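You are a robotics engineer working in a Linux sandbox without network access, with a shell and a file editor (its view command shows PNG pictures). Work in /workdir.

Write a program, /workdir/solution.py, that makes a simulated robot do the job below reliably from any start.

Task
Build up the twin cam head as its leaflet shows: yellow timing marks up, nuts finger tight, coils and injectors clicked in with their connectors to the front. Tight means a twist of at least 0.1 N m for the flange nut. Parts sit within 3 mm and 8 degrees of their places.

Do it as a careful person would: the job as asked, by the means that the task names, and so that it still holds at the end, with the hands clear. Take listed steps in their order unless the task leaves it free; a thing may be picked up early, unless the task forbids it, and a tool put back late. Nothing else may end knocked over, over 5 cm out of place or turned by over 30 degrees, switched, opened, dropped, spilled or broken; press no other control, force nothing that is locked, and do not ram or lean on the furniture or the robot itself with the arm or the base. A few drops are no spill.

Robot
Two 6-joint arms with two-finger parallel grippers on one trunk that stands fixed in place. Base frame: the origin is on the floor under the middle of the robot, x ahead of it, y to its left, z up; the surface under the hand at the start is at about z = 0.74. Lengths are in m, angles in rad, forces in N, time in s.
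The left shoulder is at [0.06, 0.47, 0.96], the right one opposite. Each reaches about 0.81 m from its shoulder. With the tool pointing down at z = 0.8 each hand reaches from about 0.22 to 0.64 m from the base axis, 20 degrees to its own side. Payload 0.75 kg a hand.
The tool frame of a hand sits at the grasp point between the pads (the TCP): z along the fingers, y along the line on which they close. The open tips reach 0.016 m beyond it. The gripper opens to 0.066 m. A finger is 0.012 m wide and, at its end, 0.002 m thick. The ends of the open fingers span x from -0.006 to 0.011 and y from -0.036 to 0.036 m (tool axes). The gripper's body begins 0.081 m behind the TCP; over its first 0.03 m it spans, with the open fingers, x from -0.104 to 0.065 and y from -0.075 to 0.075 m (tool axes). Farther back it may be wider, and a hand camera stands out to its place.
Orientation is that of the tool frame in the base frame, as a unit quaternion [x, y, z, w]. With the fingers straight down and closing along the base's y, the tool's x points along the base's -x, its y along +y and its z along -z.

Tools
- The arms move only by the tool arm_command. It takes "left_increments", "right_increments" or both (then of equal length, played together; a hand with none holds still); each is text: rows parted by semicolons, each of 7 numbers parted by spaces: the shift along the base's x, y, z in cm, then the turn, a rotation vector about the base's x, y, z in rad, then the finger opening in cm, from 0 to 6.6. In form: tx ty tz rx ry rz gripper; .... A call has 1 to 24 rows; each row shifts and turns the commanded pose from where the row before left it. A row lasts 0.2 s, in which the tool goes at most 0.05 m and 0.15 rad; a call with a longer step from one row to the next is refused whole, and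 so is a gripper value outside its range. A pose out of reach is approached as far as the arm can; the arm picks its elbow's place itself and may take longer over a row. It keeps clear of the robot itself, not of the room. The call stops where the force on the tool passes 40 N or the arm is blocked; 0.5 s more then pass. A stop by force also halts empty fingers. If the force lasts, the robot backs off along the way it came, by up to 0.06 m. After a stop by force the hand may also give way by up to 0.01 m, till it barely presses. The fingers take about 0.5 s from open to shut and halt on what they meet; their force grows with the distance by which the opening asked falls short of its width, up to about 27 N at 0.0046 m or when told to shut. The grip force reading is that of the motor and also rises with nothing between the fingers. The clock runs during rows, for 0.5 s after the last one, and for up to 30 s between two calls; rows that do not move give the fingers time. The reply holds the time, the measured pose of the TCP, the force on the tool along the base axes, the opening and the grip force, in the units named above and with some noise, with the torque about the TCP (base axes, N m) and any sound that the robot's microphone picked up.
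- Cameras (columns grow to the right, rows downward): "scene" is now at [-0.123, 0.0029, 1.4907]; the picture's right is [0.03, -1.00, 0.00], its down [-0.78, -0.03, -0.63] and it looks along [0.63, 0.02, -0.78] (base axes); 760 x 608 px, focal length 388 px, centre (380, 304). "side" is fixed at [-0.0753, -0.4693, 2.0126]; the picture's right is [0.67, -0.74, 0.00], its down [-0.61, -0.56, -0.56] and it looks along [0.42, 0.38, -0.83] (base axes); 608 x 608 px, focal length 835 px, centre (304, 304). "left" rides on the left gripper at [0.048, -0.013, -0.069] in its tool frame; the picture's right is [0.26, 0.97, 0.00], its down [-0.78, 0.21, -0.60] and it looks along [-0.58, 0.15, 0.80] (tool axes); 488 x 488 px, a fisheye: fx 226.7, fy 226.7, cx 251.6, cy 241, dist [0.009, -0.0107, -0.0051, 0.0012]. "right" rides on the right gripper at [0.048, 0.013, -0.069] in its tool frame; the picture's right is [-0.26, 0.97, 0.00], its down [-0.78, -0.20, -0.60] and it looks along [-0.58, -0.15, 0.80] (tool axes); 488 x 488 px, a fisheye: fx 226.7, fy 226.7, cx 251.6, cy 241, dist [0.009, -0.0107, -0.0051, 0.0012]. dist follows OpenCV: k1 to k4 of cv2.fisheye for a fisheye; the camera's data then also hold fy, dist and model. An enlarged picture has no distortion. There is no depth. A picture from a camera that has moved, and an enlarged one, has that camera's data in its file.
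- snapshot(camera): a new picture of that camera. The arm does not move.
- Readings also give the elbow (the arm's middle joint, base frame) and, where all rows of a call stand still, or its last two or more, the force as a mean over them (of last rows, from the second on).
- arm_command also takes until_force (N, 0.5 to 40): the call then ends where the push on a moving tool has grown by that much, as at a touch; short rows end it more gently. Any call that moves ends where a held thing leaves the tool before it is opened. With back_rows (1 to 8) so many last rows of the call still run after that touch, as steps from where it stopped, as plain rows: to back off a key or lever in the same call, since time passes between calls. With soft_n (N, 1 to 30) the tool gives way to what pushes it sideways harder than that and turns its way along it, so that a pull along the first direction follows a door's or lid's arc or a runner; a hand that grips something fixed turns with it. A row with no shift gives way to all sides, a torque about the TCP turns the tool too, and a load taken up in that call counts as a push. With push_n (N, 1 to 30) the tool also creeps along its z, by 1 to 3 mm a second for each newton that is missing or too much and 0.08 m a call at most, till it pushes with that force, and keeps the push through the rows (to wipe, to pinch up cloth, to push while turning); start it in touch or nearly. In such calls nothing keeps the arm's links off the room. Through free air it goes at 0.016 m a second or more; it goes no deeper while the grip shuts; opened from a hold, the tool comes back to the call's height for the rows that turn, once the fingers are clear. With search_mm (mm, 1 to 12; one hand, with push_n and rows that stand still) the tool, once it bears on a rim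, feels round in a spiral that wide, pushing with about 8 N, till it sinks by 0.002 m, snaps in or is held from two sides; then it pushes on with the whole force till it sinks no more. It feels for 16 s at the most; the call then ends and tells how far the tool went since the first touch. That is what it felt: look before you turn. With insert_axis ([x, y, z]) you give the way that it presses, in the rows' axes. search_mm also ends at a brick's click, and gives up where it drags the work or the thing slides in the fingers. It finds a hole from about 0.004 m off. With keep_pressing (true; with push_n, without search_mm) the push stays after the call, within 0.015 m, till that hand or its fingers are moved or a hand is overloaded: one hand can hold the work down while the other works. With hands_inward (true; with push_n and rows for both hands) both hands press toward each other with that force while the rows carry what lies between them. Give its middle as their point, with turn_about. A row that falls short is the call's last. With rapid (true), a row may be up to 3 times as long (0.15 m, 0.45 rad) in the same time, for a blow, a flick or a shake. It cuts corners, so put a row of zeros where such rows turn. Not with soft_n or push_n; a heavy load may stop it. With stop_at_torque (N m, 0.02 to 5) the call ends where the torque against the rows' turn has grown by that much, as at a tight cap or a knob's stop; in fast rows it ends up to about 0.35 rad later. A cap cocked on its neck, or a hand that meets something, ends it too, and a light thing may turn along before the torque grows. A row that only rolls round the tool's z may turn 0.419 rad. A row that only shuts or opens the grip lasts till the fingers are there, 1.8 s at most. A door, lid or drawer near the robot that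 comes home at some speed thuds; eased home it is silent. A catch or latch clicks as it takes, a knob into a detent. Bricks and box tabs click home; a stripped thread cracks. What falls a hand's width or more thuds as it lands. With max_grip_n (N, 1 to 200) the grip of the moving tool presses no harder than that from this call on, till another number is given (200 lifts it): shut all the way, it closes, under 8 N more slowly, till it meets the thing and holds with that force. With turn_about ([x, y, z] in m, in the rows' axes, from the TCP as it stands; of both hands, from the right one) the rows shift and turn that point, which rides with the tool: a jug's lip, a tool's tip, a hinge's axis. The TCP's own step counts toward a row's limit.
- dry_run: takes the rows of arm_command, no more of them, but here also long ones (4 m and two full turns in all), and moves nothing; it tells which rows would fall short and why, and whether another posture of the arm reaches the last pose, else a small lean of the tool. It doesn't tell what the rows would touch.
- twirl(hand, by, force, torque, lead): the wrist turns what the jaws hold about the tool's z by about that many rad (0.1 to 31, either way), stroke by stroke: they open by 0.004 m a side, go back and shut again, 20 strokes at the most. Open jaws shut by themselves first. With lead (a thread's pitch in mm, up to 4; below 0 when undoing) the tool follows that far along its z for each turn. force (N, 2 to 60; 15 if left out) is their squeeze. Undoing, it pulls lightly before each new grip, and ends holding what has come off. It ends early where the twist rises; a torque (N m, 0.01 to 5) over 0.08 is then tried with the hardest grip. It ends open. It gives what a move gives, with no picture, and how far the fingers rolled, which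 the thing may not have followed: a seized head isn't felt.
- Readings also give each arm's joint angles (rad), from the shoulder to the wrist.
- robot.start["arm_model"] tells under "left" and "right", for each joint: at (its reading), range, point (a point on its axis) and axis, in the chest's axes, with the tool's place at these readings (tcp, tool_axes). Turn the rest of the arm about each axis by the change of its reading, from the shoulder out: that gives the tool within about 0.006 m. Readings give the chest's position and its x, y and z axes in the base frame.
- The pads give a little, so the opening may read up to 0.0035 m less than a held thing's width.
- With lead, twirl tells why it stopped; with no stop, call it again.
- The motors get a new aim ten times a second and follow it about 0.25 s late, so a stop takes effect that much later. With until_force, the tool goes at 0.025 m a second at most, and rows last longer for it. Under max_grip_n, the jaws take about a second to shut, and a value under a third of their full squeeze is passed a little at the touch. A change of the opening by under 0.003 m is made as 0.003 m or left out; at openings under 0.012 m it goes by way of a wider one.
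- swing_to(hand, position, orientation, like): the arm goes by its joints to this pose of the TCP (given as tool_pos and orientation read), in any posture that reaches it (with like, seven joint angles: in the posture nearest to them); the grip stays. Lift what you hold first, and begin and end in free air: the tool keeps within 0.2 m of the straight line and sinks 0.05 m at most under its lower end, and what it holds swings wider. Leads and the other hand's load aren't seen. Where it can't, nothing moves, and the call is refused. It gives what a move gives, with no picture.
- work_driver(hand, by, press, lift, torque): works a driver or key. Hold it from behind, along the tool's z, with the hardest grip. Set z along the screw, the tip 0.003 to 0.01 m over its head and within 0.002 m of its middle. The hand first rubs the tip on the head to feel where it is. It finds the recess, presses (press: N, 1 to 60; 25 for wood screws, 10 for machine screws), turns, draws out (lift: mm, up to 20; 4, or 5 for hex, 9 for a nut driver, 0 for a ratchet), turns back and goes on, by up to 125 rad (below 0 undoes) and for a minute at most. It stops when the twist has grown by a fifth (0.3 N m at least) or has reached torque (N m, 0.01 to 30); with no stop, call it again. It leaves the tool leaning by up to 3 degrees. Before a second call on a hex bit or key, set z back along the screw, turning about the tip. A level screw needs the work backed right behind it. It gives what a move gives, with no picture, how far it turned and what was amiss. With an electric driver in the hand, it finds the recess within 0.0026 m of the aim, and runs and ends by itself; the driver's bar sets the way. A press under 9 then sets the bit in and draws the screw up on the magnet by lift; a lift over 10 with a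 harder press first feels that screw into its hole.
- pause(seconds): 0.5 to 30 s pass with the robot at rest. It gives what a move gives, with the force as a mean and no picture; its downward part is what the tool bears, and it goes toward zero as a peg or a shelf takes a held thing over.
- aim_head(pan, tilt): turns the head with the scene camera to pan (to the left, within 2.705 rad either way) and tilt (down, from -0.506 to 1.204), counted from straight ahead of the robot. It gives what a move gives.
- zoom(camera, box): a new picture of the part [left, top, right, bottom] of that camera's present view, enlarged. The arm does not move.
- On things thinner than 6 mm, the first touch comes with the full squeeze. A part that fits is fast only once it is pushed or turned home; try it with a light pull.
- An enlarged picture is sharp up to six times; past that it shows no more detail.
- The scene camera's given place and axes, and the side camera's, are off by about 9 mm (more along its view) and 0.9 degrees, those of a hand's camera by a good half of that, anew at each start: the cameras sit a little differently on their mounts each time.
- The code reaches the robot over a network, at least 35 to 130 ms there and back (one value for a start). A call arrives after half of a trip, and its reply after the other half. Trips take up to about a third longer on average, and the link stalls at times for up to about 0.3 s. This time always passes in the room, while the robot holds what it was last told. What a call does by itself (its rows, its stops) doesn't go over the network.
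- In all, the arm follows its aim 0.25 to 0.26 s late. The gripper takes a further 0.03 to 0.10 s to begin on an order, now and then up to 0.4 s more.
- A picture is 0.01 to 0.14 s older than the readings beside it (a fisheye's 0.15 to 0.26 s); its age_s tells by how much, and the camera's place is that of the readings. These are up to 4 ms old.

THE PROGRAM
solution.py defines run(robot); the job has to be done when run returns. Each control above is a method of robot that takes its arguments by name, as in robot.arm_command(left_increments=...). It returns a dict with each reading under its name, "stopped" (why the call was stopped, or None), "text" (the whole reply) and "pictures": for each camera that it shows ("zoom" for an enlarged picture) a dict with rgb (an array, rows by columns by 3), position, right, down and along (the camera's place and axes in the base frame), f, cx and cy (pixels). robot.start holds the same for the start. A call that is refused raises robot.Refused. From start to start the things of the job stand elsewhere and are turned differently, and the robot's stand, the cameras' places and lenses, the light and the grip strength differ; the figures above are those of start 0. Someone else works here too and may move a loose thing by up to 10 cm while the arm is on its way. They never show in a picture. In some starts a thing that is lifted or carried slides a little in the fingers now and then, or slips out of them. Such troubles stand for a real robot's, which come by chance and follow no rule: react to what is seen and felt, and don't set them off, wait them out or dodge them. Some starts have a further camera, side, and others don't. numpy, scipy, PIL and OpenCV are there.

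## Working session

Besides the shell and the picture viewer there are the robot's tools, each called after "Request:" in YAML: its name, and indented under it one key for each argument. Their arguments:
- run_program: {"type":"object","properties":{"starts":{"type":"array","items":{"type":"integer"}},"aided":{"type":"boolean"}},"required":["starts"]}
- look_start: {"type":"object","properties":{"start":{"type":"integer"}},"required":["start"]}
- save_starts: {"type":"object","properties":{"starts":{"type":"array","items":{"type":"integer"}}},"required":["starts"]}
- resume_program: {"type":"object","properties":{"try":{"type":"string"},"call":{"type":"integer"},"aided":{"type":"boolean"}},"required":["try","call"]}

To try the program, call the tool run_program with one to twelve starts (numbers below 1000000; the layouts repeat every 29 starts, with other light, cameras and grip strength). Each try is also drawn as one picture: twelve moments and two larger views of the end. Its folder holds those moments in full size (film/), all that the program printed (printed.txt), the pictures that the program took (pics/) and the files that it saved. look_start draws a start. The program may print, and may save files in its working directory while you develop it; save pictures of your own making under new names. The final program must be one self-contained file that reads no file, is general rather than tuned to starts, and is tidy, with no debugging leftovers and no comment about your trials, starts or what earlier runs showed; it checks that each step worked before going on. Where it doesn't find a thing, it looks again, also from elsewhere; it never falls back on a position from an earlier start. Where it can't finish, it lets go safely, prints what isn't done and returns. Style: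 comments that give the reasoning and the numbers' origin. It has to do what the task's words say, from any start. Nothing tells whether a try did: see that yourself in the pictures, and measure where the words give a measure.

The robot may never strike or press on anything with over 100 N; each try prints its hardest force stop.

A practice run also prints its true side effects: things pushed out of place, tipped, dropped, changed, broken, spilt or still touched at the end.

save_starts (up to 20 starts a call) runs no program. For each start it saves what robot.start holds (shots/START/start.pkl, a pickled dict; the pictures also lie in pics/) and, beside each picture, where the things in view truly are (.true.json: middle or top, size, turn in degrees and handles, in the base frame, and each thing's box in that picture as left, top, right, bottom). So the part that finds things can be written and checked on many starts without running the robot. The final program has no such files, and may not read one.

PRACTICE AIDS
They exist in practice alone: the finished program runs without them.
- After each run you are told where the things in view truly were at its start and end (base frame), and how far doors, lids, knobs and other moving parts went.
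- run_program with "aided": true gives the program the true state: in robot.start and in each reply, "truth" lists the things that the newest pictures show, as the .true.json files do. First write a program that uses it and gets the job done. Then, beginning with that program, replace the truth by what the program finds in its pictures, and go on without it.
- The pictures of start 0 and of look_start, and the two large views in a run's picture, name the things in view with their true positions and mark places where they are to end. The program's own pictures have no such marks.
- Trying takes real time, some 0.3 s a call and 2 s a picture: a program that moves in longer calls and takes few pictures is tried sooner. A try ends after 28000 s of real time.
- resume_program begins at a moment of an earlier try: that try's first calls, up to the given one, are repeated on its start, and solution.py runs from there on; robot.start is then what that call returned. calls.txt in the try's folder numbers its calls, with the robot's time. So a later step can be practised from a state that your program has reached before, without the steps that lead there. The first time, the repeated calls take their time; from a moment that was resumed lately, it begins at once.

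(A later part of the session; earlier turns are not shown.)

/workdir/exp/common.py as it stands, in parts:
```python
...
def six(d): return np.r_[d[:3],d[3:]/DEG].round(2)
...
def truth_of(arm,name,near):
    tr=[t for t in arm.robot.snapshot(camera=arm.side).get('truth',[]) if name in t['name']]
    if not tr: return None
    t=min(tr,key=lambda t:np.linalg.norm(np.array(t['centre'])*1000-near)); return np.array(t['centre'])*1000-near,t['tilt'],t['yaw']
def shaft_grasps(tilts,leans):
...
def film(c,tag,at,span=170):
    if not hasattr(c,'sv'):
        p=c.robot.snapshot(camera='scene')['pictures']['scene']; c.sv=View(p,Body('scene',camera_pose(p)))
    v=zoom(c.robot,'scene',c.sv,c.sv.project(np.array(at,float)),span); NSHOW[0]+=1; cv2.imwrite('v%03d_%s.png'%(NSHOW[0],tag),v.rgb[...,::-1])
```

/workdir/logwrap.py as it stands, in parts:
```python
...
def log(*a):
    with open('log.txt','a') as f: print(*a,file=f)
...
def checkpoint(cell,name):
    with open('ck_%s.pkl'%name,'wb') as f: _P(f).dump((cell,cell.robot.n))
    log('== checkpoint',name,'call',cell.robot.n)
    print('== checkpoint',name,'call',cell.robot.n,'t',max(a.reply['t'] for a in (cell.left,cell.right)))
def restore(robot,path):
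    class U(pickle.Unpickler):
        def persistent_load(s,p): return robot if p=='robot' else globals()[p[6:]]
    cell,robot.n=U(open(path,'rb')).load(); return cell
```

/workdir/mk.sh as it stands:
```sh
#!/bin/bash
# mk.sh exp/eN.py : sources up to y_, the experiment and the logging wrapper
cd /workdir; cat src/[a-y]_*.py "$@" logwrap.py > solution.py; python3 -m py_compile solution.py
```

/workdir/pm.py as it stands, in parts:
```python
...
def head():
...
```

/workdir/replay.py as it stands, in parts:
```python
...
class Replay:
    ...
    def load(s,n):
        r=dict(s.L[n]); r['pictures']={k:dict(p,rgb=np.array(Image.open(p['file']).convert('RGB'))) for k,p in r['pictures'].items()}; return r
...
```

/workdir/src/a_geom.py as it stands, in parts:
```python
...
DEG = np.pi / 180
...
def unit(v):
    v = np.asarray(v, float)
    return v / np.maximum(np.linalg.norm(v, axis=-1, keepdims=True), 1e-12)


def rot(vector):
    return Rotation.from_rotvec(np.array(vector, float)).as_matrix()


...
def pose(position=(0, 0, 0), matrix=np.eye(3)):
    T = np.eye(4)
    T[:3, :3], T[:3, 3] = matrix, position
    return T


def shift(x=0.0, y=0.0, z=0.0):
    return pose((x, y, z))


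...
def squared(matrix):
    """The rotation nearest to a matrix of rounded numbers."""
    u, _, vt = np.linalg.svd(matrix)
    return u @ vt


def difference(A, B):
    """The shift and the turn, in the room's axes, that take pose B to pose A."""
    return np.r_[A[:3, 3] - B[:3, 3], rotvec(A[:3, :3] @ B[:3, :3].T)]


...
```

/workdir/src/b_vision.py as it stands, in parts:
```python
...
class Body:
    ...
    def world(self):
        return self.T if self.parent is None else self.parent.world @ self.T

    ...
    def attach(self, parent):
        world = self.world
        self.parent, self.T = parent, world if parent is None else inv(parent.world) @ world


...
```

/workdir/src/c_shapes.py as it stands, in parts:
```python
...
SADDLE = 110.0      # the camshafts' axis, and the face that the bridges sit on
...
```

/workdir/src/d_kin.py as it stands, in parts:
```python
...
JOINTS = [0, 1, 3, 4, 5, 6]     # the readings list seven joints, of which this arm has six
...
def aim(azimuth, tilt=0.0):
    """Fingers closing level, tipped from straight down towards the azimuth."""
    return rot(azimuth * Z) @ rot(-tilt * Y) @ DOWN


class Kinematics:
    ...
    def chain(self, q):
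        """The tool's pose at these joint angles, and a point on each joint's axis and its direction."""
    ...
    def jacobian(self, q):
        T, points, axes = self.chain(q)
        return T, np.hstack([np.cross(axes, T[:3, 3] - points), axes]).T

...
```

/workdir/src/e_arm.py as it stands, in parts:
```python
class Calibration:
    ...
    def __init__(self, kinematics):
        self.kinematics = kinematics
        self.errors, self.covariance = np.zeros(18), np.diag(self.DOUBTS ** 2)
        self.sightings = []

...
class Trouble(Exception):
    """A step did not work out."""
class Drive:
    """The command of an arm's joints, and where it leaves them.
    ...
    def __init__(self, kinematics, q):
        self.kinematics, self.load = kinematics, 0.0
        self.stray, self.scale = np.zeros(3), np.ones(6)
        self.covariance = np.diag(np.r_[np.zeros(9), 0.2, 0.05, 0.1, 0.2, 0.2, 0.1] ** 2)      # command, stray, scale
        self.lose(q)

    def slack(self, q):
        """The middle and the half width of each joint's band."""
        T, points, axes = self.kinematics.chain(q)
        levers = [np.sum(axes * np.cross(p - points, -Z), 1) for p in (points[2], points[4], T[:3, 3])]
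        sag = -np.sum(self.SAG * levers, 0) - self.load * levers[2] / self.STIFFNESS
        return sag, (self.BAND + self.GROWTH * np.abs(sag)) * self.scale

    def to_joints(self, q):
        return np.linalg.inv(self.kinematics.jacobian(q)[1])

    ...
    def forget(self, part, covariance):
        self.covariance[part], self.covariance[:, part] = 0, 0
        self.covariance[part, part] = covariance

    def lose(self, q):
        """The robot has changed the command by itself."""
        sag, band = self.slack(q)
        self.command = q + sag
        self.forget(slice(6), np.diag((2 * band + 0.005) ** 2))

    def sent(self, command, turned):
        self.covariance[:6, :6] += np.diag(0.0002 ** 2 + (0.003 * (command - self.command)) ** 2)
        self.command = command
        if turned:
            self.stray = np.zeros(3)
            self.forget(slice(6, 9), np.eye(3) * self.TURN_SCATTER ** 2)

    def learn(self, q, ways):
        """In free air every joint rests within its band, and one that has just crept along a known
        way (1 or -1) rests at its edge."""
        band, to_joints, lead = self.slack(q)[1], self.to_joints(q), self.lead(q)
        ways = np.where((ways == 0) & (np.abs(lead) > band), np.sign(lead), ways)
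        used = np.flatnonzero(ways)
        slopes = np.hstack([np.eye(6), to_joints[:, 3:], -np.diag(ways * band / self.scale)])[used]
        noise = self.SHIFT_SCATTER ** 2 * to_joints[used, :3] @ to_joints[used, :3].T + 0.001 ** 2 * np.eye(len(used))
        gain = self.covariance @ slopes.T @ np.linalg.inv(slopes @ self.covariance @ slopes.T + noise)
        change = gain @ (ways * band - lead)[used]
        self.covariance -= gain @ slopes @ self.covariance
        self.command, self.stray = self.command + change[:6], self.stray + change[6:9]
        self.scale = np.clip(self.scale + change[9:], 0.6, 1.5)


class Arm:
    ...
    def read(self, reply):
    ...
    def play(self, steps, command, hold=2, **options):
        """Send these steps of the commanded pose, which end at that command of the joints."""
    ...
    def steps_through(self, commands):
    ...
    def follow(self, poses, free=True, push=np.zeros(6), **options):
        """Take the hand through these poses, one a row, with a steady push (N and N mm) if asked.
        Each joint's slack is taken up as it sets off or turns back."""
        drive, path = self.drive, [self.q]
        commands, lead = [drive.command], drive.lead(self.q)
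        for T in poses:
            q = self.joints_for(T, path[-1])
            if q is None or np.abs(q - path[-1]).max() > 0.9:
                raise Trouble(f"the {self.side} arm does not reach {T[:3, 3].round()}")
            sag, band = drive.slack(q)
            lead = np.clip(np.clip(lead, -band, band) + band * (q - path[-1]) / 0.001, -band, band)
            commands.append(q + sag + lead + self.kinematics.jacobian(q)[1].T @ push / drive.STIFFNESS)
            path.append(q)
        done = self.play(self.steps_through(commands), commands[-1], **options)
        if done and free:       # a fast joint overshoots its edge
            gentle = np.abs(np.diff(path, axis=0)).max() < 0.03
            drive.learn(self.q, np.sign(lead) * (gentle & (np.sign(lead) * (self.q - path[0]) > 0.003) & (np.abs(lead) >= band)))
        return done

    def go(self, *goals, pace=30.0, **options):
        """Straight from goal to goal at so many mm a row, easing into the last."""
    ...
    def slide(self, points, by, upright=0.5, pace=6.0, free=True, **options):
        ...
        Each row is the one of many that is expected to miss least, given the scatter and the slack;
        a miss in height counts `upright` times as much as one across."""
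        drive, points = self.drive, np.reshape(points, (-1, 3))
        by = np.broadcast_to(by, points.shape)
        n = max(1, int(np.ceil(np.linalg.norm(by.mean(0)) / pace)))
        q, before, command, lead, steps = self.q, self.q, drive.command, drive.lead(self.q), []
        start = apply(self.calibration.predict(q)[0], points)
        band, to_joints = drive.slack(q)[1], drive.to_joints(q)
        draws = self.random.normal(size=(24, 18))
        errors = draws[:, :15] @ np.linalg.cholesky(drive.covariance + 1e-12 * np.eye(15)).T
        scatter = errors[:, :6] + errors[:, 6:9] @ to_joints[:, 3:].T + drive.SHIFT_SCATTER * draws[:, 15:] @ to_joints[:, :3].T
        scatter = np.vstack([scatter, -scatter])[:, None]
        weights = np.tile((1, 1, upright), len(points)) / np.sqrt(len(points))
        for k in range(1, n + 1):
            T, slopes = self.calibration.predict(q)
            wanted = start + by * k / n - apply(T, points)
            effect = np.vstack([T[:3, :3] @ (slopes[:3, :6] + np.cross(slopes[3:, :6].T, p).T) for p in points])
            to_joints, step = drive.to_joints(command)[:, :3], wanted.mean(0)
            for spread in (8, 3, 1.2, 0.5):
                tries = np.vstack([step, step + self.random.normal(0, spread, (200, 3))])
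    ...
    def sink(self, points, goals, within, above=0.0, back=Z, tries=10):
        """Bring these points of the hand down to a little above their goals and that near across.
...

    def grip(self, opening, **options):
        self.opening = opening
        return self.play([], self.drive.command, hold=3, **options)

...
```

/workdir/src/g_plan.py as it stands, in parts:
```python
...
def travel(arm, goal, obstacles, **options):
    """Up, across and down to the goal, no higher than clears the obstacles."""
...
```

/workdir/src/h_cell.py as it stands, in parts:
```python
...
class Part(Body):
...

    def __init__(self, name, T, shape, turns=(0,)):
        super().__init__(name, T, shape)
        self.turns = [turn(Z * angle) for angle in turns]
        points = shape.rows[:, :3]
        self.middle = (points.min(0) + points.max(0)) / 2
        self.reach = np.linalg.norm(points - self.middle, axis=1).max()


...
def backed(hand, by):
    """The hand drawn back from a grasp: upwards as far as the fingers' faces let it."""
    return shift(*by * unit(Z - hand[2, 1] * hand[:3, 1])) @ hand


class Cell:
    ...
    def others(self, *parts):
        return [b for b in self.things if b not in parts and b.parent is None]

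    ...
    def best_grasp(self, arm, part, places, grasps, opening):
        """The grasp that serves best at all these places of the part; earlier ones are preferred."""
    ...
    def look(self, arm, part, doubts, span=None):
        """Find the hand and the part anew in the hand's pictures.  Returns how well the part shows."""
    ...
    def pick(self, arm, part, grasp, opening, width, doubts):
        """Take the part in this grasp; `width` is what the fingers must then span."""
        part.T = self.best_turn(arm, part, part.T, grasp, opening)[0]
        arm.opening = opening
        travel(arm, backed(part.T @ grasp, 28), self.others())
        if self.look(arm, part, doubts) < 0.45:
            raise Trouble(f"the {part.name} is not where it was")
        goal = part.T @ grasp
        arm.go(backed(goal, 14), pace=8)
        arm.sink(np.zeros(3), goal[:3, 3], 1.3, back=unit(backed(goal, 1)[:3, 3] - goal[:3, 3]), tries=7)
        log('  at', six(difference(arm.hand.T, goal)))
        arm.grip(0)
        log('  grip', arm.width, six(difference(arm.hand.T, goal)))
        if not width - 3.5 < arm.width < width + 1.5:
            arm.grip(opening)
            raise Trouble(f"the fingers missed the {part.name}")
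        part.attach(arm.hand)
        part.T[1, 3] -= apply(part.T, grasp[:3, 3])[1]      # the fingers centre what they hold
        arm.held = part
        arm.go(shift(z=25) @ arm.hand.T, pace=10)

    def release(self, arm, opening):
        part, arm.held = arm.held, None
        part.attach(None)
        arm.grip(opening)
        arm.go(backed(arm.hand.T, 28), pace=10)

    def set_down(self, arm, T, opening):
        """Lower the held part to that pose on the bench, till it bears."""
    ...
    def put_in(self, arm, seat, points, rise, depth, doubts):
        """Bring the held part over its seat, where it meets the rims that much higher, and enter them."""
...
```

View /workdir/runs/016_start1/v002_cam.png

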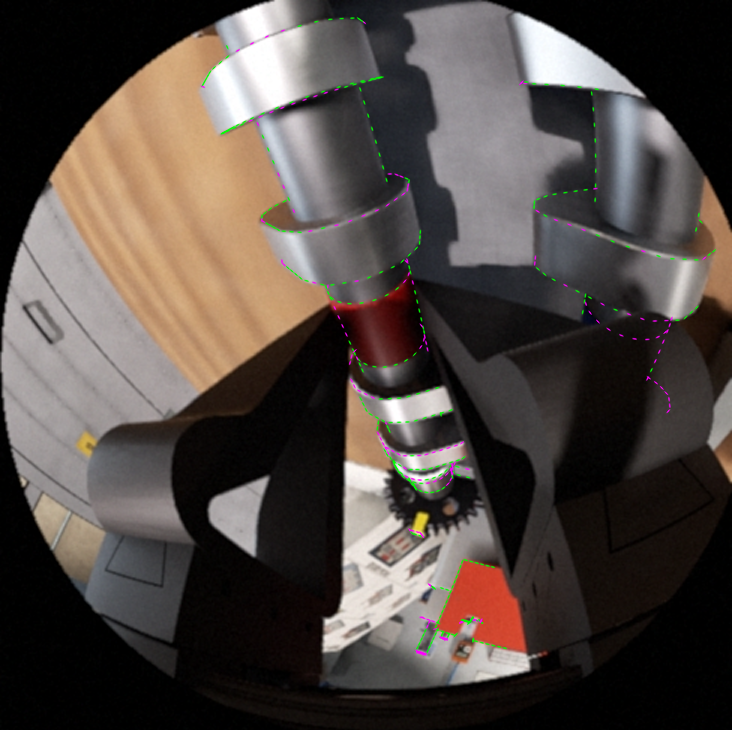

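```bash
cd /workdir && python3 -c "
import pickle,numpy as np
np.set_printoptions(precision=3,suppress=True,linewidth=200)
L=pickle.load(open('runs/016_start1/log.pkl','rb'))
for d in L:
    if 233<=d['n']<=252 and 'right_tool_pos' in d:
        rows=np.array([[float(x) for x in r.split()] for r in d['kw']['right_increments'].split(';')])
        print(d['n'],bool(d.get('stopped')),d['right_tool_pos'],d['right_force'],d['right_ft_torque'],d['right_gripper_width'],np.array(d['right_joint angles']),rows.sum(0)[:6],len(rows))
        if d['n'] in(243,): print(d['text'][:300])
"; ls runs/016_start1/film; python3 -c "
import json
for t in json.load(open('/workdir/shots/1/pics/000_scene.true.json')) if False else []: print(t)
"; ls shots/1 shots/1/pics
```

```text
233 False [0.6624, -0.1865, 0.7937] [-13.2, -6.3, 1.6] [0.04, 0.03, 0.05] 0.0331 [ 0.464  1.03   0.     0.86  -0.117  0.773 -1.115] [ 36.365  21.491 -14.492  -0.205  -0.522   1.307] 19
235 False [0.6735, -0.1822, 0.7902] [-15.0, -6.9, 1.7] [0.03, -0.12, -0.03] 0.0331 [ 0.459  1.093  0.     0.745 -0.099  0.812 -1.129] [ 1.152  0.426 -0.351  0.007 -0.003  0.003] 6
236 False [0.6771, -0.1807, 0.7819] [-15.5, -7.6, 1.8] [0.01, -0.08, 0.05] 0.0331 [ 0.459  1.133  0.     0.695 -0.099  0.826 -1.131] [ 0.157  0.536 -0.713  0.     0.     0.   ] 4
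237 False [0.68, -0.1824, 0.7798] [-16.1, -8.1, 2.1] [0.05, -0.11, -0.08] 0.0331 [ 0.454  1.148  0.     0.668 -0.094  0.833 -1.141] [ 0.427 -0.526 -0.268  0.     0.     0.   ] 3
238 False [0.6807, -0.1822, 0.7785] [-16.1, -7.2, 1.9] [0.04, -0.11, -0.03] 0.0331 [ 0.454  1.157  0.     0.656 -0.094  0.838 -1.141] [ 0.026  0.146 -0.13   0.     0.     0.   ] 3
239 False [0.6806, -0.1822, 0.7785] [-8.9, -4.7, 1.7] [-0.07, 0.12, -0.07] 0.0205 [ 0.454  1.157  0.     0.658 -0.093  0.838 -1.141] [0. 0. 0. 0. 0. 0.] 3
240 False [0.6784, -0.1867, 0.7826] [20.1, 9.9, -14.3] [-0.02, -0.05, 0.09] 0.0202 [ 0.45   1.148  0.     0.653 -0.089  0.874 -1.154] [ 0.343  0.168  4.823  0.019 -0.032  0.003] 6
241 True [0.6783, -0.1867, 0.783] [4.0, 1.6, -2.3] [-0.1, 0.18, 0.0] 0.0202 [ 0.45   1.147  0.     0.654 -0.089  0.874 -1.154] [-0.166 -0.11   1.729 -0.004  0.005  0.004] 6
243 True [0.6746, -0.1871, 0.7885] [0.7, -0.2, -1.9] [-0.07, 0.16, -0.09] 0.0205 [ 0.45   1.129  0.     0.668 -0.086  0.892 -1.152] [-35.798  18.596  -1.5     0.061   0.021   0.013] 24
t: 365.2
left_tool_pos: [0.3046, 0.3978, 0.9461]
left_orientation: [0.149, 0.989, -0.001, 0.008]
left_force: [1.0, -1.6, 1.6]
left_ft_torque: [-0.01, 0.11, 0.05]
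left_gripper_width: 0.0353
left_grip_force: 0.0
left_joint angles: [0.286, -0.274, 0.0, 2.253, 0.0, 1.147, -0.014]
left_elbow: [0.0372, 0.
244 False [0.6791, -0.1875, 0.7803] [7.6, 2.5, 1.6] [-0.11, 0.11, 0.08] 0.0202 [ 0.449  1.138  0.     0.688 -0.094  0.834 -1.15 ] [-0.137 -0.06  -1.972  0.     0.     0.   ] 6
245 False [0.6805, -0.1871, 0.7799] [-19.8, -10.0, 10.7] [-0.01, -0.08, 0.1] 0.0202 [ 0.449  1.155  0.     0.648 -0.094  0.864 -1.15 ] [ 0.339  0.348 -0.34   0.     0.     0.   ] 4
246 False [0.6817, -0.186, 0.7781] [-26.4, -11.0, 15.1] [-0.04, -0.15, 0.05] 0.0202 [ 0.45   1.175  0.     0.614 -0.094  0.881 -1.15 ] [ 0.045  0.149 -0.571  0.     0.     0.   ] 4
247 False [0.683, -0.1848, 0.7761] [-25.3, -12.7, 16.4] [-0.13, 0.02, 0.05] 0.0205 [ 0.452  1.192  0.     0.588 -0.098  0.892 -1.147] [ 0.018  0.356 -0.322  0.     0.     0.   ] 4
248 False [0.6836, -0.1841, 0.7744] [-22.1, -12.8, 16.3] [0.03, 0.1, 0.1] 0.0202 [ 0.452  1.203  0.     0.572 -0.098  0.897 -1.148] [ 0.169 -0.049 -0.187  0.     0.     0.   ] 4
249 False [0.6839, -0.184, 0.7741] [-28.6, -15.7, 19.1] [0.05, -0.17, 0.16] 0.0202 [ 0.452  1.206  0.     0.565 -0.098  0.901 -1.148] [-0.038  0.17  -0.101  0.     0.     0.   ] 3
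250 False [0.6837, -0.184, 0.7741] [-16.8, -8.7, 18.4] [-0.06, 0.09, 0.16] 0.0202 [ 0.452  1.204  0.     0.569 -0.098  0.899 -1.147] [ 0.031 -0.021 -0.104  0.     0.     0.   ] 3
251 False [0.6837, -0.184, 0.7741] [-15.4, -8.3, 16.8] [-0.07, 0.12, 0.12] 0.0202 [ 0.452  1.204  0.     0.569 -0.098  0.899 -1.147] [-0.037  0.051  0.007  0.     0.     0.   ] 3
252 False [0.6834, -0.184, 0.7743] [3.4, 1.2, 0.3] [-0.04, 0.08, 0.0] 0.0342 [ 0.452  1.204  0.     0.567 -0.098  0.901 -1.147] [0. 0. 0. 0. 0. 0.] 3
00_0s.png
01_23s.png
02_42s.png
03_68s.png
04_90s.png
05_115s.png
06_143s.png
07_189s.png
08_227s.png
09_282s.png
10_333s.png
11_392s.png
shots/1:
pics
start.pkl

shots/1/pics:
000_left.json
000_left.png
000_left.true.json
000_right.json
000_right.png
000_right.true.json
000_scene.json
000_scene.png
000_scene.true.json
000_side.json
000_side.png
000_side.true.json
```

```bash
cd /workdir && cat > an13.py <<'E'
import pickle,sys,numpy as np
exec(''.join(open('src/'+f).read() for f in ('a_geom.py','b_vision.py','c_shapes.py','d_kin.py','e_arm.py')))
np.set_printoptions(precision=2,suppress=True,linewidth=200)
L=pickle.load(open(sys.argv[1]+'/log.pkl','rb')); side=sys.argv[2]; a,b=int(sys.argv[3]),int(sys.argv[4])
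st=pickle.load(open('shots/1/start.pkl','rb'))
K=Kinematics(st['arm_model'][side],pose(np.array(st['chest position'])*1000,squared(np.array(st['chest axes']).T)))
for d in L:
    if a<=d['n']<=b and side+'_tool_pos' in d and (side+'_increments' in d['kw'] or d['call']!='arm_command'):
        q=np.array(d[side+'_joint angles'])[JOINTS]; T,J=K.jacobian(q); D=Drive(K,q); sag,band=D.slack(q)
        tau=J.T@np.r_[d[side+'_force'],np.array(d[side+'_ft_torque'])*1000]/1000
        per=J.T@np.r_[0,0,-1,0,0,0]/1000
        print(d['n'],'S' if d.get('stopped') else ' ',(T[:3,3]).round(1),'q',q.round(3).tolist(),'F',d[side+'_force'],'tau',tau,'band',(band*D.STIFFNESS/1000)[[1,2,4]],'perN',per[[1,2,4]])
E
python3 an13.py runs/016_start1 right 233 252; python3 -c "
import json
for t in json.load(open('/workdir/shots/1/pics/000_scene.true.json')) :
    if 'cam' in str(t): print(t)
"
```

```text
233   [ 661.8 -186.9  792.8] q [0.464, 1.03, 0.86, -0.117, 0.773, -1.115] F [-13.2, -6.3, 1.6] tau [-0.01  1.39  3.36  0.12  2.44 -0.02] band [4.24 1.95 0.07] perN [0.66 0.38 0.09]
235   [ 673.7 -182.6  790.4] q [0.459, 1.093, 0.745, -0.099, 0.812, -1.129] F [-15.0, -6.9, 1.7] tau [0.05 1.53 3.43 0.09 2.62 0.02] band [4.32 1.97 0.08] perN [0.68 0.38 0.09]
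236   [ 676.7 -181.3  781.1] q [0.459, 1.133, 0.695, -0.099, 0.826, -1.131] F [-15.5, -7.6, 1.8] tau [-0.16  1.79  3.58  0.01  2.8  -0.05] band [4.34 1.97 0.08] perN [0.68 0.38 0.09]
237   [ 680.4 -182.6  780.6] q [0.454, 1.148, 0.668, -0.094, 0.833, -1.141] F [-16.1, -8.1, 2.1] tau [-0.48  1.68  3.54  0.02  2.86  0.08] band [4.36 1.97 0.08] perN [0.68 0.39 0.09]
238   [ 680.8 -182.4  778.6] q [0.454, 1.157, 0.656, -0.094, 0.838, -1.141] F [-16.1, -7.2, 1.9] tau [0.13 1.78 3.51 0.12 2.81 0.03] band [4.36 1.97 0.08] perN [0.68 0.39 0.09]
239   [ 680.3 -182.5  777.8] q [0.454, 1.157, 0.658, -0.093, 0.838, -1.141] F [-8.9, -4.7, 1.7] tau [-0.43  0.81  1.98 -0.03  1.76  0.05] band [4.36 1.97 0.08] perN [0.68 0.39 0.09]
240   [ 678.2 -186.4  782.5] q [0.45, 1.148, 0.653, -0.089, 0.874, -1.154] F [20.1, 9.9, -14.3] tau [ 0.51  5.71 -0.09  0.09 -2.76 -0.09] band [4.36 1.97 0.07] perN [0.68 0.38 0.09]
241 S [ 678.1 -186.4  782.8] q [0.45, 1.147, 0.654, -0.089, 0.874, -1.154] F [4.0, 1.6, -2.3] tau [-0.15  1.01  0.03 -0.04 -0.35 -0.02] band [4.35 1.97 0.07] perN [0.68 0.38 0.09]
243 S [ 674.8 -187.7  788.1] q [0.45, 1.129, 0.668, -0.086, 0.892, -1.152] F [0.7, -0.2, -1.9] tau [-0.41  1.37  0.76 -0.03  0.25  0.07] band [4.34 1.97 0.07] perN [0.68 0.38 0.09]
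244   [ 678.8 -187.2  779.6] q [0.449, 1.138, 0.688, -0.094, 0.834, -1.15] F [7.6, 2.5, 1.6] tau [-0.52 -2.37 -2.47 -0.27 -1.4  -0.1 ] band [4.35 1.97 0.07] perN [0.68 0.38 0.09]
245   [ 680.3 -186.8  780.6] q [0.449, 1.155, 0.648, -0.094, 0.864, -1.15] F [-19.8, -10.0, 10.7] tau [-0.5  -3.39  1.29 -0.2   2.9  -0.1 ] band [4.36 1.97 0.07] perN [0.68 0.38 0.09]
246   [ 681.7 -185.7  778.5] q [0.45, 1.175, 0.614, -0.094, 0.881, -1.15] F [-26.4, -11.0, 15.1] tau [ 0.72 -5.26  1.    0.01  3.58 -0.08] band [4.37 1.97 0.07] perN [0.68 0.38 0.09]
247   [ 682.5 -184.6  775.9] q [0.452, 1.192, 0.588, -0.098, 0.892, -1.147] F [-25.3, -12.7, 16.4] tau [-0.64 -5.94  0.56 -0.33  3.64 -0.1 ] band [4.38 1.98 0.07] perN [0.68 0.38 0.09]
248   [ 683.3 -184.2  774.1] q [0.452, 1.203, 0.572, -0.098, 0.897, -1.148] F [-22.1, -12.8, 16.3] tau [-1.56 -6.36 -0.12 -0.41  3.16 -0.06] band [4.39 1.98 0.07] perN [0.69 0.38 0.09]
249   [ 683.7 -184.1  774.3] q [0.452, 1.206, 0.565, -0.098, 0.901, -1.148] F [-28.6, -15.7, 19.1] tau [-1.46 -7.23  0.2  -0.5   3.92 -0.14] band [4.39 1.98 0.07] perN [0.69 0.38 0.09]
250   [ 683.5 -184.2  774.3] q [0.452, 1.204, 0.569, -0.098, 0.899, -1.147] F [-16.8, -8.7, 18.4] tau [-0.46 -9.   -2.47 -0.34  1.81 -0.16] band [4.39 1.98 0.07] perN [0.69 0.38 0.09]
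251   [ 683.5 -184.2  774.3] q [0.452, 1.204, 0.569, -0.098, 0.899, -1.147] F [-15.4, -8.3, 16.8] tau [-0.65 -8.14 -2.17 -0.35  1.74 -0.12] band [4.39 1.98 0.07] perN [0.69 0.38 0.09]
252   [ 683.6 -184.1  774.9] q [0.452, 1.204, 0.567, -0.098, 0.901, -1.147] F [3.4, 1.2, 0.3] tau [-0.22 -0.78 -0.87 -0.08 -0.57 -0.01] band [4.39 1.98 0.07] perN [0.69 0.38 0.09]
```

```bash
cd /workdir && cat > an14.py <<'E'
import pickle,sys,numpy as np
exec(''.join(open('src/'+f).read() for f in ('a_geom.py','b_vision.py','c_shapes.py','d_kin.py','e_arm.py')))
np.set_printoptions(precision=2,suppress=True,linewidth=200)
L=pickle.load(open(sys.argv[1]+'/log.pkl','rb')); side=sys.argv[2]; a,b=int(sys.argv[3]),int(sys.argv[4])
st=pickle.load(open('shots/1/start.pkl','rb'))
K=Kinematics(st['arm_model'][side],pose(np.array(st['chest position'])*1000,squared(np.array(st['chest axes']).T)))
pq=None
for d in L:
    if side+'_tool_pos' in d and (side+'_increments' in d['kw'] or d['call']!='arm_command'):
        q=np.array(d[side+'_joint angles'])[JOINTS]; T,P,A=K.chain(q); D=Drive(K,q); sag,band=D.slack(q)
        if a<=d['n']<=b:
            F=np.array(d[side+'_force'])
            tau=np.cross(A[:3],P[4]-P[:3])@F/1000
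            print(d['n'],'S' if d.get('stopped') else ' ','q2 %.2f'%q[2],'dq',((q-pq)[:3]*1000).round() if pq is not None else '','F',F,'tau',tau,'band',(band*D.STIFFNESS/1000)[:3])
        pq=q
E
python3 an14.py runs/015_start1 left 28 75;  python3 an14.py runs/016_start1 right 233 252; cat shots/1/pics/000_side.true.json | python3 -c "
import json,sys
d=json.load(sys.stdin)
for t in (d if isinstance(d,list) else d.get('things',d)):
    if 'cam' in str(t): print(t)
"
```

```text
28   q2 1.65 dq [-398.  148.  234.] F [1.2 0.2 2.5] tau [-0.12 -1.14 -0.79] band [0.2  3.44 1.75]
31   q2 1.65 dq [ 0. 30.  0.] F [ 0.1 -0.1  2.5] tau [ 0.04 -1.13 -0.56] band [0.2  3.46 1.74]
32   q2 1.65 dq [ 0. 19.  5.] F [ 1.3 -0.4  2.2] tau [ 0.14 -1.03 -0.74] band [0.2  3.46 1.72]
33   q2 1.64 dq [ 0. 11. -9.] F [-7.6  0.9  3.5] tau [-0.2  -1.34  0.92] band [0.2  3.47 1.72]
34   q2 1.65 dq [0. 3. 5.] F [ 2.3 -1.7  2.1] tau [ 0.7  -1.03 -0.96] band [0.2  3.46 1.72]
35   q2 1.65 dq [0. 0. 0.] F [-0.5 -0.3  3.9] tau [ 0.15 -1.74 -0.7 ] band [0.2  3.46 1.72]
36   q2 1.66 dq [  0. -56.  11.] F [ 7.4 -0.9 -5.8] tau [ 0.2   2.53 -0.29] band [0.2  3.44 1.74]
37   q2 0.80 dq [ 515.  299. -864.] F [ 1.7 -1.5  2.8] tau [ 0.19 -1.48 -0.96] band [0.2  4.31 2.01]
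40   q2 0.77 dq [ -4.  19. -23.] F [-13.5   8.5   0.2] tau [ 0.09 -0.99  0.88] band [0.2  4.33 2.01]
41   q2 0.77 dq [ 0.  7. -3.] F [-11.8   7.1   0.9] tau [ 0.24 -1.23  0.56] band [0.2  4.33 2.01]
42   q2 0.77 dq [0. 0. 0.] F [-0.6 -0.9  0.1] tau [ 0.63 -0.06 -0.03] band [0.2  4.33 2.01]
43   q2 0.77 dq [0. 0. 0.] F [-7.5  4.3 -0.5] tau [ 0.26 -0.15  0.66] band [0.2  4.33 2.01]
44   q2 0.77 dq [0. 0. 0.] F [-3.   2.2 -0.8] tau [-0.13  0.27  0.46] band [0.2  4.33 2.01]
45   q2 0.77 dq [0. 0. 0.] F [-1.7  1.3 -0.3] tau [-0.1   0.06  0.22] band [0.2  4.33 2.01]
46   q2 0.77 dq [2. 0. 0.] F [ 6.3 -3.5 -0.2] tau [-0.28  0.49 -0.37] band [0.2  4.33 2.01]
47   q2 0.77 dq [2. 0. 0.] F [ 2.6 -1.2  0.2] tau [-0.24  0.03 -0.23] band [0.2  4.33 2.01]
48   q2 0.77 dq [ 0.  9. -2.] F [-14.9  11.5   2.9] tau [-0.89 -2.56  0.31] band [0.2  4.34 2.01]
49   q2 0.77 dq [0. 0. 0.] F [-14.8  10.3   4. ] tau [-0.33 -3.16 -0.06] band [0.2  4.34 2.01]
50   q2 0.78 dq [3. 3. 7.] F [ 1.3 -1.3  3.2] tau [ 0.22 -1.78 -1.05] band [0.2  4.33 2.01]
51   q2 0.70 dq [  0.  40. -79.] F [-14.1  10.1   1.2] tau [-0.43 -1.45  0.57] band [0.2  4.37 2.01]
52   q2 0.69 dq [ 0.  0. -1.] F [-12.9   9.1   0. ] tau [-0.33 -0.68  0.84] band [0.2  4.37 2.01]
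53   q2 0.66 dq [  0. -28. -35.] F [ 0.   0.4 -3.9] tau [-0.2   2.27  1.17] band [0.2  4.36 2.02]
56   q2 1.69 dq [-237. -396. 1029.] F [ 0.9 -0.2  2.8] tau [-0.05 -1.24 -0.8 ] band [0.2  3.39 1.75]
59   q2 1.70 dq [11. 23.  9.] F [ 0.7 -0.1  2.8] tau [-0.07 -1.25 -0.74] band [0.2  3.39 1.73]
60   q2 1.70 dq [-2. 17.  0.] F [ 0.4 -0.5  2.8] tau [ 0.15 -1.25 -0.7 ] band [0.2  3.39 1.73]
61   q2 1.70 dq [-4.  5.  0.] F [ 2.4 -1.2  2.7] tau [ 0.14 -1.24 -1.14] band [0.2  3.4  1.72]
62   q2 1.70 dq [0. 4. 0.] F [0.7 0.2 2.9] tau [-0.19 -1.3  -0.73] band [0.2  3.4  1.72]
63   q2 1.70 dq [0. 3. 0.] F [ 1.1 -0.7  3.2] tau [ 0.13 -1.44 -0.94] band [0.2  3.4  1.72]
64   q2 1.70 dq [0. 0. 0.] F [-1.4 -0.7  4.4] tau [ 0.5  -1.92 -0.68] band [0.2  3.4  1.72]
65   q2 1.70 dq [  0. -55.   5.] F [ 6.5 -1.8 -4.7] tau [-0.23  2.09 -0.37] band [0.2  3.37 1.75]
66   q2 0.65 dq [  126.   401. -1054.] F [ 2.1 -0.9  1.7] tau [-0.09 -0.83 -0.58] band [0.2  4.32 1.99]
69   q2 0.70 dq [ -5. -12.  49.] F [16.5 -8.8 -2.7] tau [0.24 2.78 0.  ] band [0.2  4.31 1.99]
70   q2 0.71 dq [ 1.  0. 16.] F [16.5 -7.6 -2.8] tau [-0.39  2.72 -0.03] band [0.2  4.31 1.99]
71   q2 0.72 dq [ 2. -2. 10.] F [16.  -7.5 -2.5] tau [-0.34  2.48 -0.14] band [0.2  4.31 1.99]
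72   q2 0.71 dq [  0.   0. -12.] F [-7.1  3.8 -1.9] tau [-0.1   0.61  0.94] band [0.2  4.31 1.99]
73   q2 0.72 dq [0. 0. 5.] F [15.4 -7.6 -2.4] tau [-0.12  2.43 -0.11] band [0.2  4.31 1.99]
74   q2 0.72 dq [0. 0. 4.] F [10.7 -5.8 -1.1] tau [ 0.18  1.36 -0.27] band [0.2  4.31 1.99]
75   q2 0.74 dq [ 0.  0. 17.] F [10.4 -4.2  1.4] tau [-0.57 -0.21 -1.02] band [0.2  4.31 1.99]
233   q2 0.86 dq [  173.  1287. -1362.] F [-13.2  -6.3   1.6] tau [ 0.16 -1.05  0.92] band [0.2  4.24 1.95]
235   q2 0.74 dq [  -5.   63. -115.] F [-15.   -6.9   1.7] tau [ 0.27 -1.09  0.81] band [0.2  4.32 1.97]
236   q2 0.69 dq [  0.  40. -50.] F [-15.5  -7.6   1.8] tau [ 0.03 -1.    0.79] band [0.2  4.34 1.97]
237   q2 0.67 dq [ -5.  15. -27.] F [-16.1  -8.1   2.1] tau [-0.13 -1.16  0.7 ] band [0.2  4.36 1.97]
238   q2 0.66 dq [  0.   9. -12.] F [-16.1  -7.2   1.9] tau [ 0.35 -1.02  0.71] band [0.2  4.36 1.97]
239   q2 0.66 dq [0. 0. 2.] F [-8.9 -4.7  1.7] tau [-0.19 -0.94  0.23] band [0.2  4.36 1.97]
240   q2 0.65 dq [-4. -9. -5.] F [ 20.1   9.9 -14.3] tau [0.1  8.45 2.65] band [0.2  4.36 1.97]
241 S q2 0.65 dq [ 0. -1.  1.] F [ 4.   1.6 -2.3] tau [-0.18  1.36  0.38] band [0.2  4.35 1.97]
243 S q2 0.67 dq [  0. -18.  14.] F [ 0.7 -0.2 -1.9] tau [-0.29  1.12  0.52] band [0.2  4.34 1.97]
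244   q2 0.69 dq [-1.  9. 20.] F [7.6 2.5 1.6] tau [-0.62 -0.97 -1.06] band [0.2  4.35 1.97]
245   q2 0.65 dq [  0.  17. -40.] F [-19.8 -10.   10.7] tau [-0.24 -6.27 -1.6 ] band [0.2  4.36 1.97]
246   q2 0.61 dq [  1.  20. -34.] F [-26.4 -11.   15.1] tau [ 0.94 -8.83 -2.57] band [0.2  4.37 1.97]
247   q2 0.59 dq [  2.  17. -26.] F [-25.3 -12.7  16.4] tau [-0.22 -9.56 -3.05] band [0.2  4.38 1.98]
248   q2 0.57 dq [  0.  11. -16.] F [-22.1 -12.8  16.3] tau [-1.11 -9.48 -3.24] band [0.2  4.39 1.98]
249   q2 0.56 dq [ 0.  3. -7.] F [-28.6 -15.7  19.1] tau [ -0.97 -11.11  -3.68] band [0.2  4.39 1.98]
250   q2 0.57 dq [ 0. -2.  4.] F [-16.8  -8.7  18.4] tau [ -0.29 -10.8   -4.27] band [0.2  4.39 1.98]
251   q2 0.57 dq [0. 0. 0.] F [-15.4  -8.3  16.8] tau [-0.44 -9.86 -3.89] band [0.2  4.39 1.98]
252   q2 0.57 dq [ 0.  0. -2.] F [3.4 1.2 0.3] tau [-0.24 -0.21 -0.3 ] band [0.2  4.39 1.98]
{'name': 'blue banded camshaft', 'centre': [0.619, -0.18, 0.773], 'size': [0.254, 0.057, 0.057], 'yaw': -90.0, 'tilt': 0, 'foot_top_z': [0.745, 0.802], 'box': [308, 182, 358, 240]}
{'name': 'red banded camshaft', 'centre': [0.683, -0.18, 0.773], 'size': [0.254, 0.057, 0.057], 'yaw': -90.0, 'tilt': 0, 'foot_top_z': [0.745, 0.802], 'box': [260, 176, 327, 233]}
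```

```bash
cd /workdir && cat > exp/e10.py <<'E'
def experiment(robot):
    c=restore(robot,'/workdir/runs/015_start1/ck_tappets.pkl'); W=c.W; L,R=c.left,c.right; head=c.head
    park=lambda a:travel(a,pose((300,400 if a is L else -400,930),aim((-15 if a is L else 15)*DEG)),c.others())
    park(L)
    s=W['c0']; c.marks.remove(s)
    g,m=c.best_grasp(R,s,[s.T],shaft_grasps((40,),(15,)),33)
    arm=R; arm.opening=34
    travel(arm, backed(s.T @ g, 28), c.others())
    c.look(arm,s,[1,2,1,.01,.03,.01])
    goal = s.T @ g
    arm.go(backed(goal, 14), pace=8)
    arm.sink(np.zeros(3), goal[:3, 3], 1.3, back=unit(backed(goal, 1)[:3, 3] - goal[:3, 3]), tries=7)
    arm.grip(0); s.attach(arm.hand); arm.held=s
    checkpoint(c,'gripped')
    T0=arm.hand.T
    for k in range(1,9):
        arm.drive.load=1.5*k
        ok=arm.go(shift(z=3)@T0,pace=3,free=False)
        log('load',arm.drive.load,ok,six(difference(arm.hand.T,T0)),arm.force,arm.reply['right_ft_torque'],arm.width)
        if arm.hand.T[2,3]>T0[2,3]+6 or not ok: break
    film(c,'lift',s.world[:3,3],250)
    for dz in (15,30,45,30,45):
        ok=arm.go(shift(z=dz)@T0,pace=4,free=False)
        log('dz',dz,ok,six(difference(arm.hand.T,T0)),arm.force,arm.reply['right_ft_torque'],arm.width)
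    film(c,'lift',s.world[:3,3],250)
    c.look(R,s,[1,1,1,.06,.04,.02])
    log(truth_of(R,'blue',s.world[:3,3]))
E
./mk.sh exp/common.py exp/e10.py
```

```text
(no output)
```

Request:
resume_program:
  try: "015_start1"
  call: 231
  aided: true

```text
start 1: the program ran to its end; ended at 382 s after 25 calls; force stops 0; side effects: twin inlet is still touched; picture: runs/017_start1/film.png
truly, at the start (base frame, m): bucket tappet middle [0.525, 0.325, 0.755], turned -90.0 degrees; bucket tappet middle [0.525, 0.377, 0.755], turned -90.0 degrees; bucket tappet middle [0.525, 0.429, 0.755], turned -90.0 degrees; bucket tappet middle [0.525, 0.481, 0.755], turned -90.0 degrees; bucket tappet middle [0.581, 0.325, 0.755], turned -90.0 degrees; bucket tappet middle [0.581, 0.377, 0.755], turned -90.0 degrees; bucket tappet middle [0.581, 0.429, 0.755], turned -90.0 degrees; bucket tappet middle [0.581, 0.481, 0.755], turned -90.0 degrees; blue banded camshaft middle [0.619, -0.18, 0.773], turned -90.0 degrees; red banded camshaft middle [0.683, -0.18, 0.773], turned -90.0 degrees; bearing bridge middle [0.557, -0.137, 0.749], turned 0.0 degrees; bearing bridge middle [0.431, -0.155, 0.749], turned -35.0 degrees; flange nut middle [0.543, -0.244, 0.746], turned -82.0 degrees; flange nut middle [0.621, -0.342, 0.746], turned -93.0 degrees; flange nut middle [0.541, -0.296, 0.746], turned -99.0 degrees; flange nut middle [0.37, -0.285, 0.746], turned -67.0 degrees
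truly, at the end (base frame, m): bucket tappet middle [0.55, 0.063, 0.823], turned -90.0 degrees; bucket tappet middle [0.55, 0.099, 0.823], turned 180.0 degrees; bucket tappet middle [0.55, 0.151, 0.823], turned -120.0 degrees; bucket tappet middle [0.55, 0.187, 0.823], turned -165.0 degrees; bucket tappet middle [0.64, 0.063, 0.823], turned -75.0 degrees; bucket tappet middle [0.64, 0.099, 0.823], turned 180.0 degrees; bucket tappet middle [0.64, 0.151, 0.823], turned -150.0 degrees; bucket tappet middle [0.64, 0.187, 0.823], turned -104.0 degrees; blue banded camshaft middle [0.623, -0.177, 0.83], turned -90.0 degrees; red banded camshaft middle [0.683, -0.18, 0.773], turned -90.0 degrees; bearing bridge middle [0.557, -0.137, 0.749], turned 0.0 degrees; bearing bridge middle [0.431, -0.155, 0.749], turned -35.0 degrees; flange nut middle [0.543, -0.244, 0.746], turned -82.0 degrees; flange nut middle [0.621, -0.342, 0.746], turned -93.0 degrees; flange nut middle [0.541, -0.296, 0.746], turned -99.0 degrees; flange nut middle [0.37, -0.285, 0.746], turned -67.0 degrees
== checkpoint gripped call 239 t 359.6
```

```bash
cd /workdir && cat runs/017_start1/log.txt | cut -c1-200; python3 an14.py runs/017_start1 right 238 260; ls runs/017_start1
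```

```text
 grasp cam right merit 0.19 tool [ 0.63  0.2  -0.75] [ 4.41  3.41 -5.25]
  look cam marks 0.78 part 0.69 [ 0.05  0.13  0.18  0.25  0.22 -0.16]
== checkpoint gripped call 239
load 1.5 True [-0.67 -0.84  0.03 -0.08  0.02  0.2 ] [13.4  8.4 -9.9] [-0.09, 0.03, -0.05] 20.5
load 3.0 True [-0.34 -1.34  0.1  -0.46 -0.08  0.14] [ 1.5 -0.7 -9.4] [0.11, -0.04, 0.12] 20.5
load 4.5 True [-0.49 -0.82  0.3  -0.44 -0.1   0.36] [  2.8   1.9 -11.8] [-0.22, 0.12, -0.09] 20.5
load 6.0 True [ 0.58 -0.62  3.75 -0.66 -0.58  0.62] [  3.2   0.9 -10.5] [-0.2, 0.12, -0.05] 20.5
load 7.5 True [ 1.05  1.48  4.8  -0.16 -0.75  0.9 ] [-7.5 -6.2 -1.8] [-0.03, -0.02, -0.01] 20.5
load 9.0 True [ 2.22  2.35  4.27 -0.46 -1.18  1.47] [-5.  -3.9 -1. ] [-0.19, 0.16, -0.02] 20.5
load 10.5 True [ 5.23  4.92 17.09  0.21 -2.18  1.54] [  6.5   5.2 -13.8] [-0.07, 0.06, 0.02] 20.5
dz 15 True [ 3.36  3.77 27.09  0.11 -1.84  1.41] [  9.3   6.8 -13.3] [0.04, -0.03, 0.06] 20.5
dz 30 True [ 6.32  4.6  45.4   0.11 -2.55  1.5 ] [  0.6  -0.1 -12.5] [0.01, -0.03, 0.05] 20.5
dz 45 True [ 4.35  1.2  57.31  0.24 -2.01  1.1 ] [ 11.1   6.  -12.1] [0.06, -0.08, 0.06] 20.5
dz 30 True [ 6.83  5.21 37.17  0.49 -2.39  1.53] [-6.4 -5.1 -1.9] [-0.23, 0.14, -0.07] 20.5
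dz 45 True [ 3.56  2.94 55.87 -0.09 -1.95  1.65] [  9.7   6.1 -12. ] [-0.04, -0.06, 0.03] 20.5
  look cam marks 0.72 part 0.60 [-0.01 -0.17  0.2  -0.95  2.6  -1.14]
(array([ 0.71,  5.04, -1.92]), 1, -90.0)
238   q2 1.41 dq [0. 3. 2.] F [1.5 0.6 2.8] tau [-0.11 -1.45 -0.95] band [0.2  3.85 1.84]
239   q2 1.41 dq [ 0. -2.  1.] F [2.2 1.3 1.9] tau [ 0.01 -1.03 -0.92] band [0.2  3.85 1.84]
240   q2 1.41 dq [-2. -1.  6.] F [13.4  8.4 -9.9] tau [ 0.3   4.38 -0.69] band [0.2  3.84 1.84]
241   q2 1.41 dq [ 2.  0. -2.] F [ 1.5 -0.7 -9.4] tau [-0.67  4.63  2.01] band [0.2  3.85 1.84]
242   q2 1.41 dq [0. 0. 0.] F [  2.8   1.9 -11.8] tau [0.12 5.74 2.11] band [0.2  3.85 1.84]
243   q2 1.41 dq [ 0. -6.  0.] F [  3.2   0.9 -10.5] tau [-0.41  5.12  1.86] band [0.2  3.85 1.85]
244   q2 1.41 dq [0. 0. 0.] F [-7.5 -6.2 -1.8] tau [-0.8   1.18  2.22] band [0.2  3.85 1.85]
245   q2 1.41 dq [ 0.  4. -4.] F [-5.  -3.9 -1. ] tau [-0.43  0.69  1.41] band [0.2  3.86 1.85]
246   q2 1.41 dq [  0. -19.   0.] F [  6.5   5.2 -13.8] tau [0.62 6.69 1.78] band [0.2  3.86 1.86]
249   q2 1.42 dq [  0. -27.   9.] F [  9.3   6.8 -13.3] tau [0.61 6.48 1.16] band [0.2  3.84 1.87]
250   q2 1.41 dq [  0. -29.  -9.] F [  0.6  -0.1 -12.5] tau [-0.19  6.23  3.02] band [0.2  3.84 1.89]
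251   q2 1.42 dq [ -4. -32.   9.] F [ 11.1   6.  -12.1] tau [-0.15  6.25  0.98] band [0.2  3.82 1.9 ]
252   q2 1.41 dq [  2.  49. -12.] F [-6.4 -5.1 -1.9] tau [-0.61  0.96  1.86] band [0.2  3.85 1.88]
253   q2 1.42 dq [  0. -45.  10.] F [  9.7   6.1 -12. ] tau [0.22 6.17 1.13] band [0.2  3.82 1.9 ]
calls.txt
ck_gripped.pkl
film
film.png
log.pkl
log.txt
pics
printed.txt
solution.py
v001_cam.png
v002_lift.png
v003_lift.png
v004_cam.png
```

```bash
cd /workdir && python3 - <<'E'
import re
p='src/e_arm.py'; s=open(p).read()
s=s.replace("""np.r_[np.zeros(9), 0.2, 0.05, 0.1, 0.2, 0.2, 0.1] ** 2)      # command, stray, scale
        self.lose(q)

    def slack(self, q):
        \"\"\"The middle and the half width of each joint's band.\"\"\"
""","""np.r_[np.zeros(9), 0.2, 0.05, 0.1, 0.2, 0.2, 0.1, 0] ** 2)   # command, stray, scale, load
        self.lose(q)

    def slack(self, q, more=0.0):
        \"\"\"The middle and the half width of each joint's band, if the load were so many N more.\"\"\"
""")
s=s.replace("- self.load * levers[2] / self.STIFFNESS","- (self.load + more) * levers[2] / self.STIFFNESS")
s=s.replace("""    def sent(self, command, turned):""","""    def carry(self, load):
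        self.load = load
        self.forget(slice(15, 16), (0.15 * load) ** 2)

    def sent(self, command, turned):""")
s=s.replace("""        slopes = np.hstack([np.eye(6), to_joints[:, 3:], -np.diag(ways * band / self.scale)])[used]
""","""        more_sag, more_band = np.subtract(self.slack(q, 1), self.slack(q))
        slopes = np.c_[np.eye(6), to_joints[:, 3:], -np.diag(ways * band / self.scale), -more_sag - ways * more_band][used]
""")
s=s.replace("""        self.scale = np.clip(self.scale + change[9:], 0.6, 1.5)""","""        self.scale, self.load = np.clip(self.scale + change[9:15], 0.6, 1.5), self.load + change[15]""")
s=s.replace("""        draws = self.random.normal(size=(24, 18))
        errors = draws[:, :15] @ np.linalg.cholesky(drive.covariance + 1e-12 * np.eye(15)).T
        scatter = errors[:, :6] + errors[:, 6:9] @ to_joints[:, 3:].T + drive.SHIFT_SCATTER * draws[:, 15:] @ to_joints[:, :3].T
""","""        draws = self.random.normal(size=(24, 19))
        errors = draws[:, :16] @ np.linalg.cholesky(drive.covariance + 1e-12 * np.eye(16)).T
        scatter = (errors[:, :6] + np.c_[drive.SHIFT_SCATTER * draws[:, 16:], errors[:, 6:9]] @ to_joints.T
                   - np.outer(errors[:, 15], drive.slack(q, 1)[0] - drive.slack(q)[0]))
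""")
s=s.replace("""        if done and free:       # a fast joint overshoots its edge
""","""        if free and not done:
            raise Trouble(f"the {self.side} arm was stopped on its way")
        if free:                # a fast joint overshoots its edge
""")
s=s.replace("""    def grip(self, opening, **options):""","""    def bear(self, load):
        \"\"\"Stand still with the joints' springs carrying so many N at the fingers, and no more.\"\"\"
        self.drive.carry(load)
        commands = [self.drive.command, self.q + self.drive.slack(self.q)[0]]
        return self.play(self.steps_through(commands), commands[-1])

    def grip(self, opening, **options):""")
open(p,'w').write(s)
p='src/h_cell.py'; s=open(p).read()
s=s.replace("""    def __init__(self, name, T, shape, turns=(0,)):
        super().__init__(name, T, shape)
""","""    def __init__(self, name, T, shape, turns=(0,), weight=0.0):
        super().__init__(name, T, shape)
        self.weight = weight
""")
s=s.replace("""        arm.held = part
        arm.go(shift(z=25) @ arm.hand.T, pace=10)
""","""        arm.held = part
        arm.drive.carry(part.weight)
        arm.go(shift(z=25) @ arm.hand.T, pace=8, free=False)
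        log('  lifted', six(difference(arm.hand.T, goal)), arm.force, arm.reply['stopped'])
""")
s=s.replace("""        part.attach(None)
        arm.grip(opening)
""","""        if part.weight:
            arm.bear(0)
        part.attach(None)
        arm.grip(opening)
""")
open(p,'w').write(s)
E
cat > exp/e9.py <<'E'
def patch(c):
    for a in (c.left,c.right):
        if len(a.drive.covariance)==15: a.drive.covariance=block_diag(a.drive.covariance,0)
    for b in c.things:
        if isinstance(b,Part): b.weight=5.2 if b.name=='cam' else 0
def experiment(robot):
    c=restore(robot,'/workdir/runs/015_start1/ck_tappets.pkl'); patch(c); W=c.W; L,R=c.left,c.right; head=c.head
    park=lambda a:travel(a,pose((300,400 if a is L else -400,930),aim((-15 if a is L else 15)*DEG)),c.others())
    park(L)
    for name,x in (('c0',-45),('c1',45)):
        s=W[name]; c.marks.remove(s); seat=head.T@shift(x,0,SADDLE); stage=pose((325,0,740+20.3),rot(4*DEG*X))
        g,m=c.best_grasp(R,s,[s.T,stage],shaft_grasps((42,36,48,30,24),(0,5,10)),33)
        gl,m=c.best_grasp(L,s,[seat,stage],shaft_grasps((42,36,48,30,24),(0,-5,-10)),33)
        c.pick(R,s,g,34,21,[1,2,1,.01,.03,.01])
        R.go(shift(z=25)@R.hand.T,pace=10)
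        c.look(R,s,[1,1,1,.04,.04,.02])
        c.set_down(R,stage,34); log('load',R.drive.load); film(c,'staged',stage[:3,3],300)
        c.look(R,s,[3,3,1,.01,.15,.03]); log(' lies',six(difference(s.T,stage)),truth_of(R,'camshaft',stage[:3,3]))
        robot.pause(seconds=5); c.look(R,s,[3,3,1,.01,.15,.03]); log(' lies',six(difference(s.T,stage)))
        park(R)
        checkpoint(c,'staged'+name)
        c.pick(L,s,gl,34,21,[3,3,1,.01,.1,.03])
        c.put_in(L,seat,np.array([(0,-110,0),(0,95,0)]),14.5,14,[1,1,1,.04,.04,.02]); log('load',L.drive.load)
        c.release(L,33); s.T=seat.copy(); c.look(L,s,[1,1,2,.01,.05,.01]); log(' in',six(difference(s.T,seat)),truth_of(L,'camshaft',seat[:3,3])); c.marks.append(s); s.T=seat.copy()
        park(L)
    checkpoint(c,'shafts')
E
./mk.sh exp/common.py exp/e9.py
```

```text
(no output)
```

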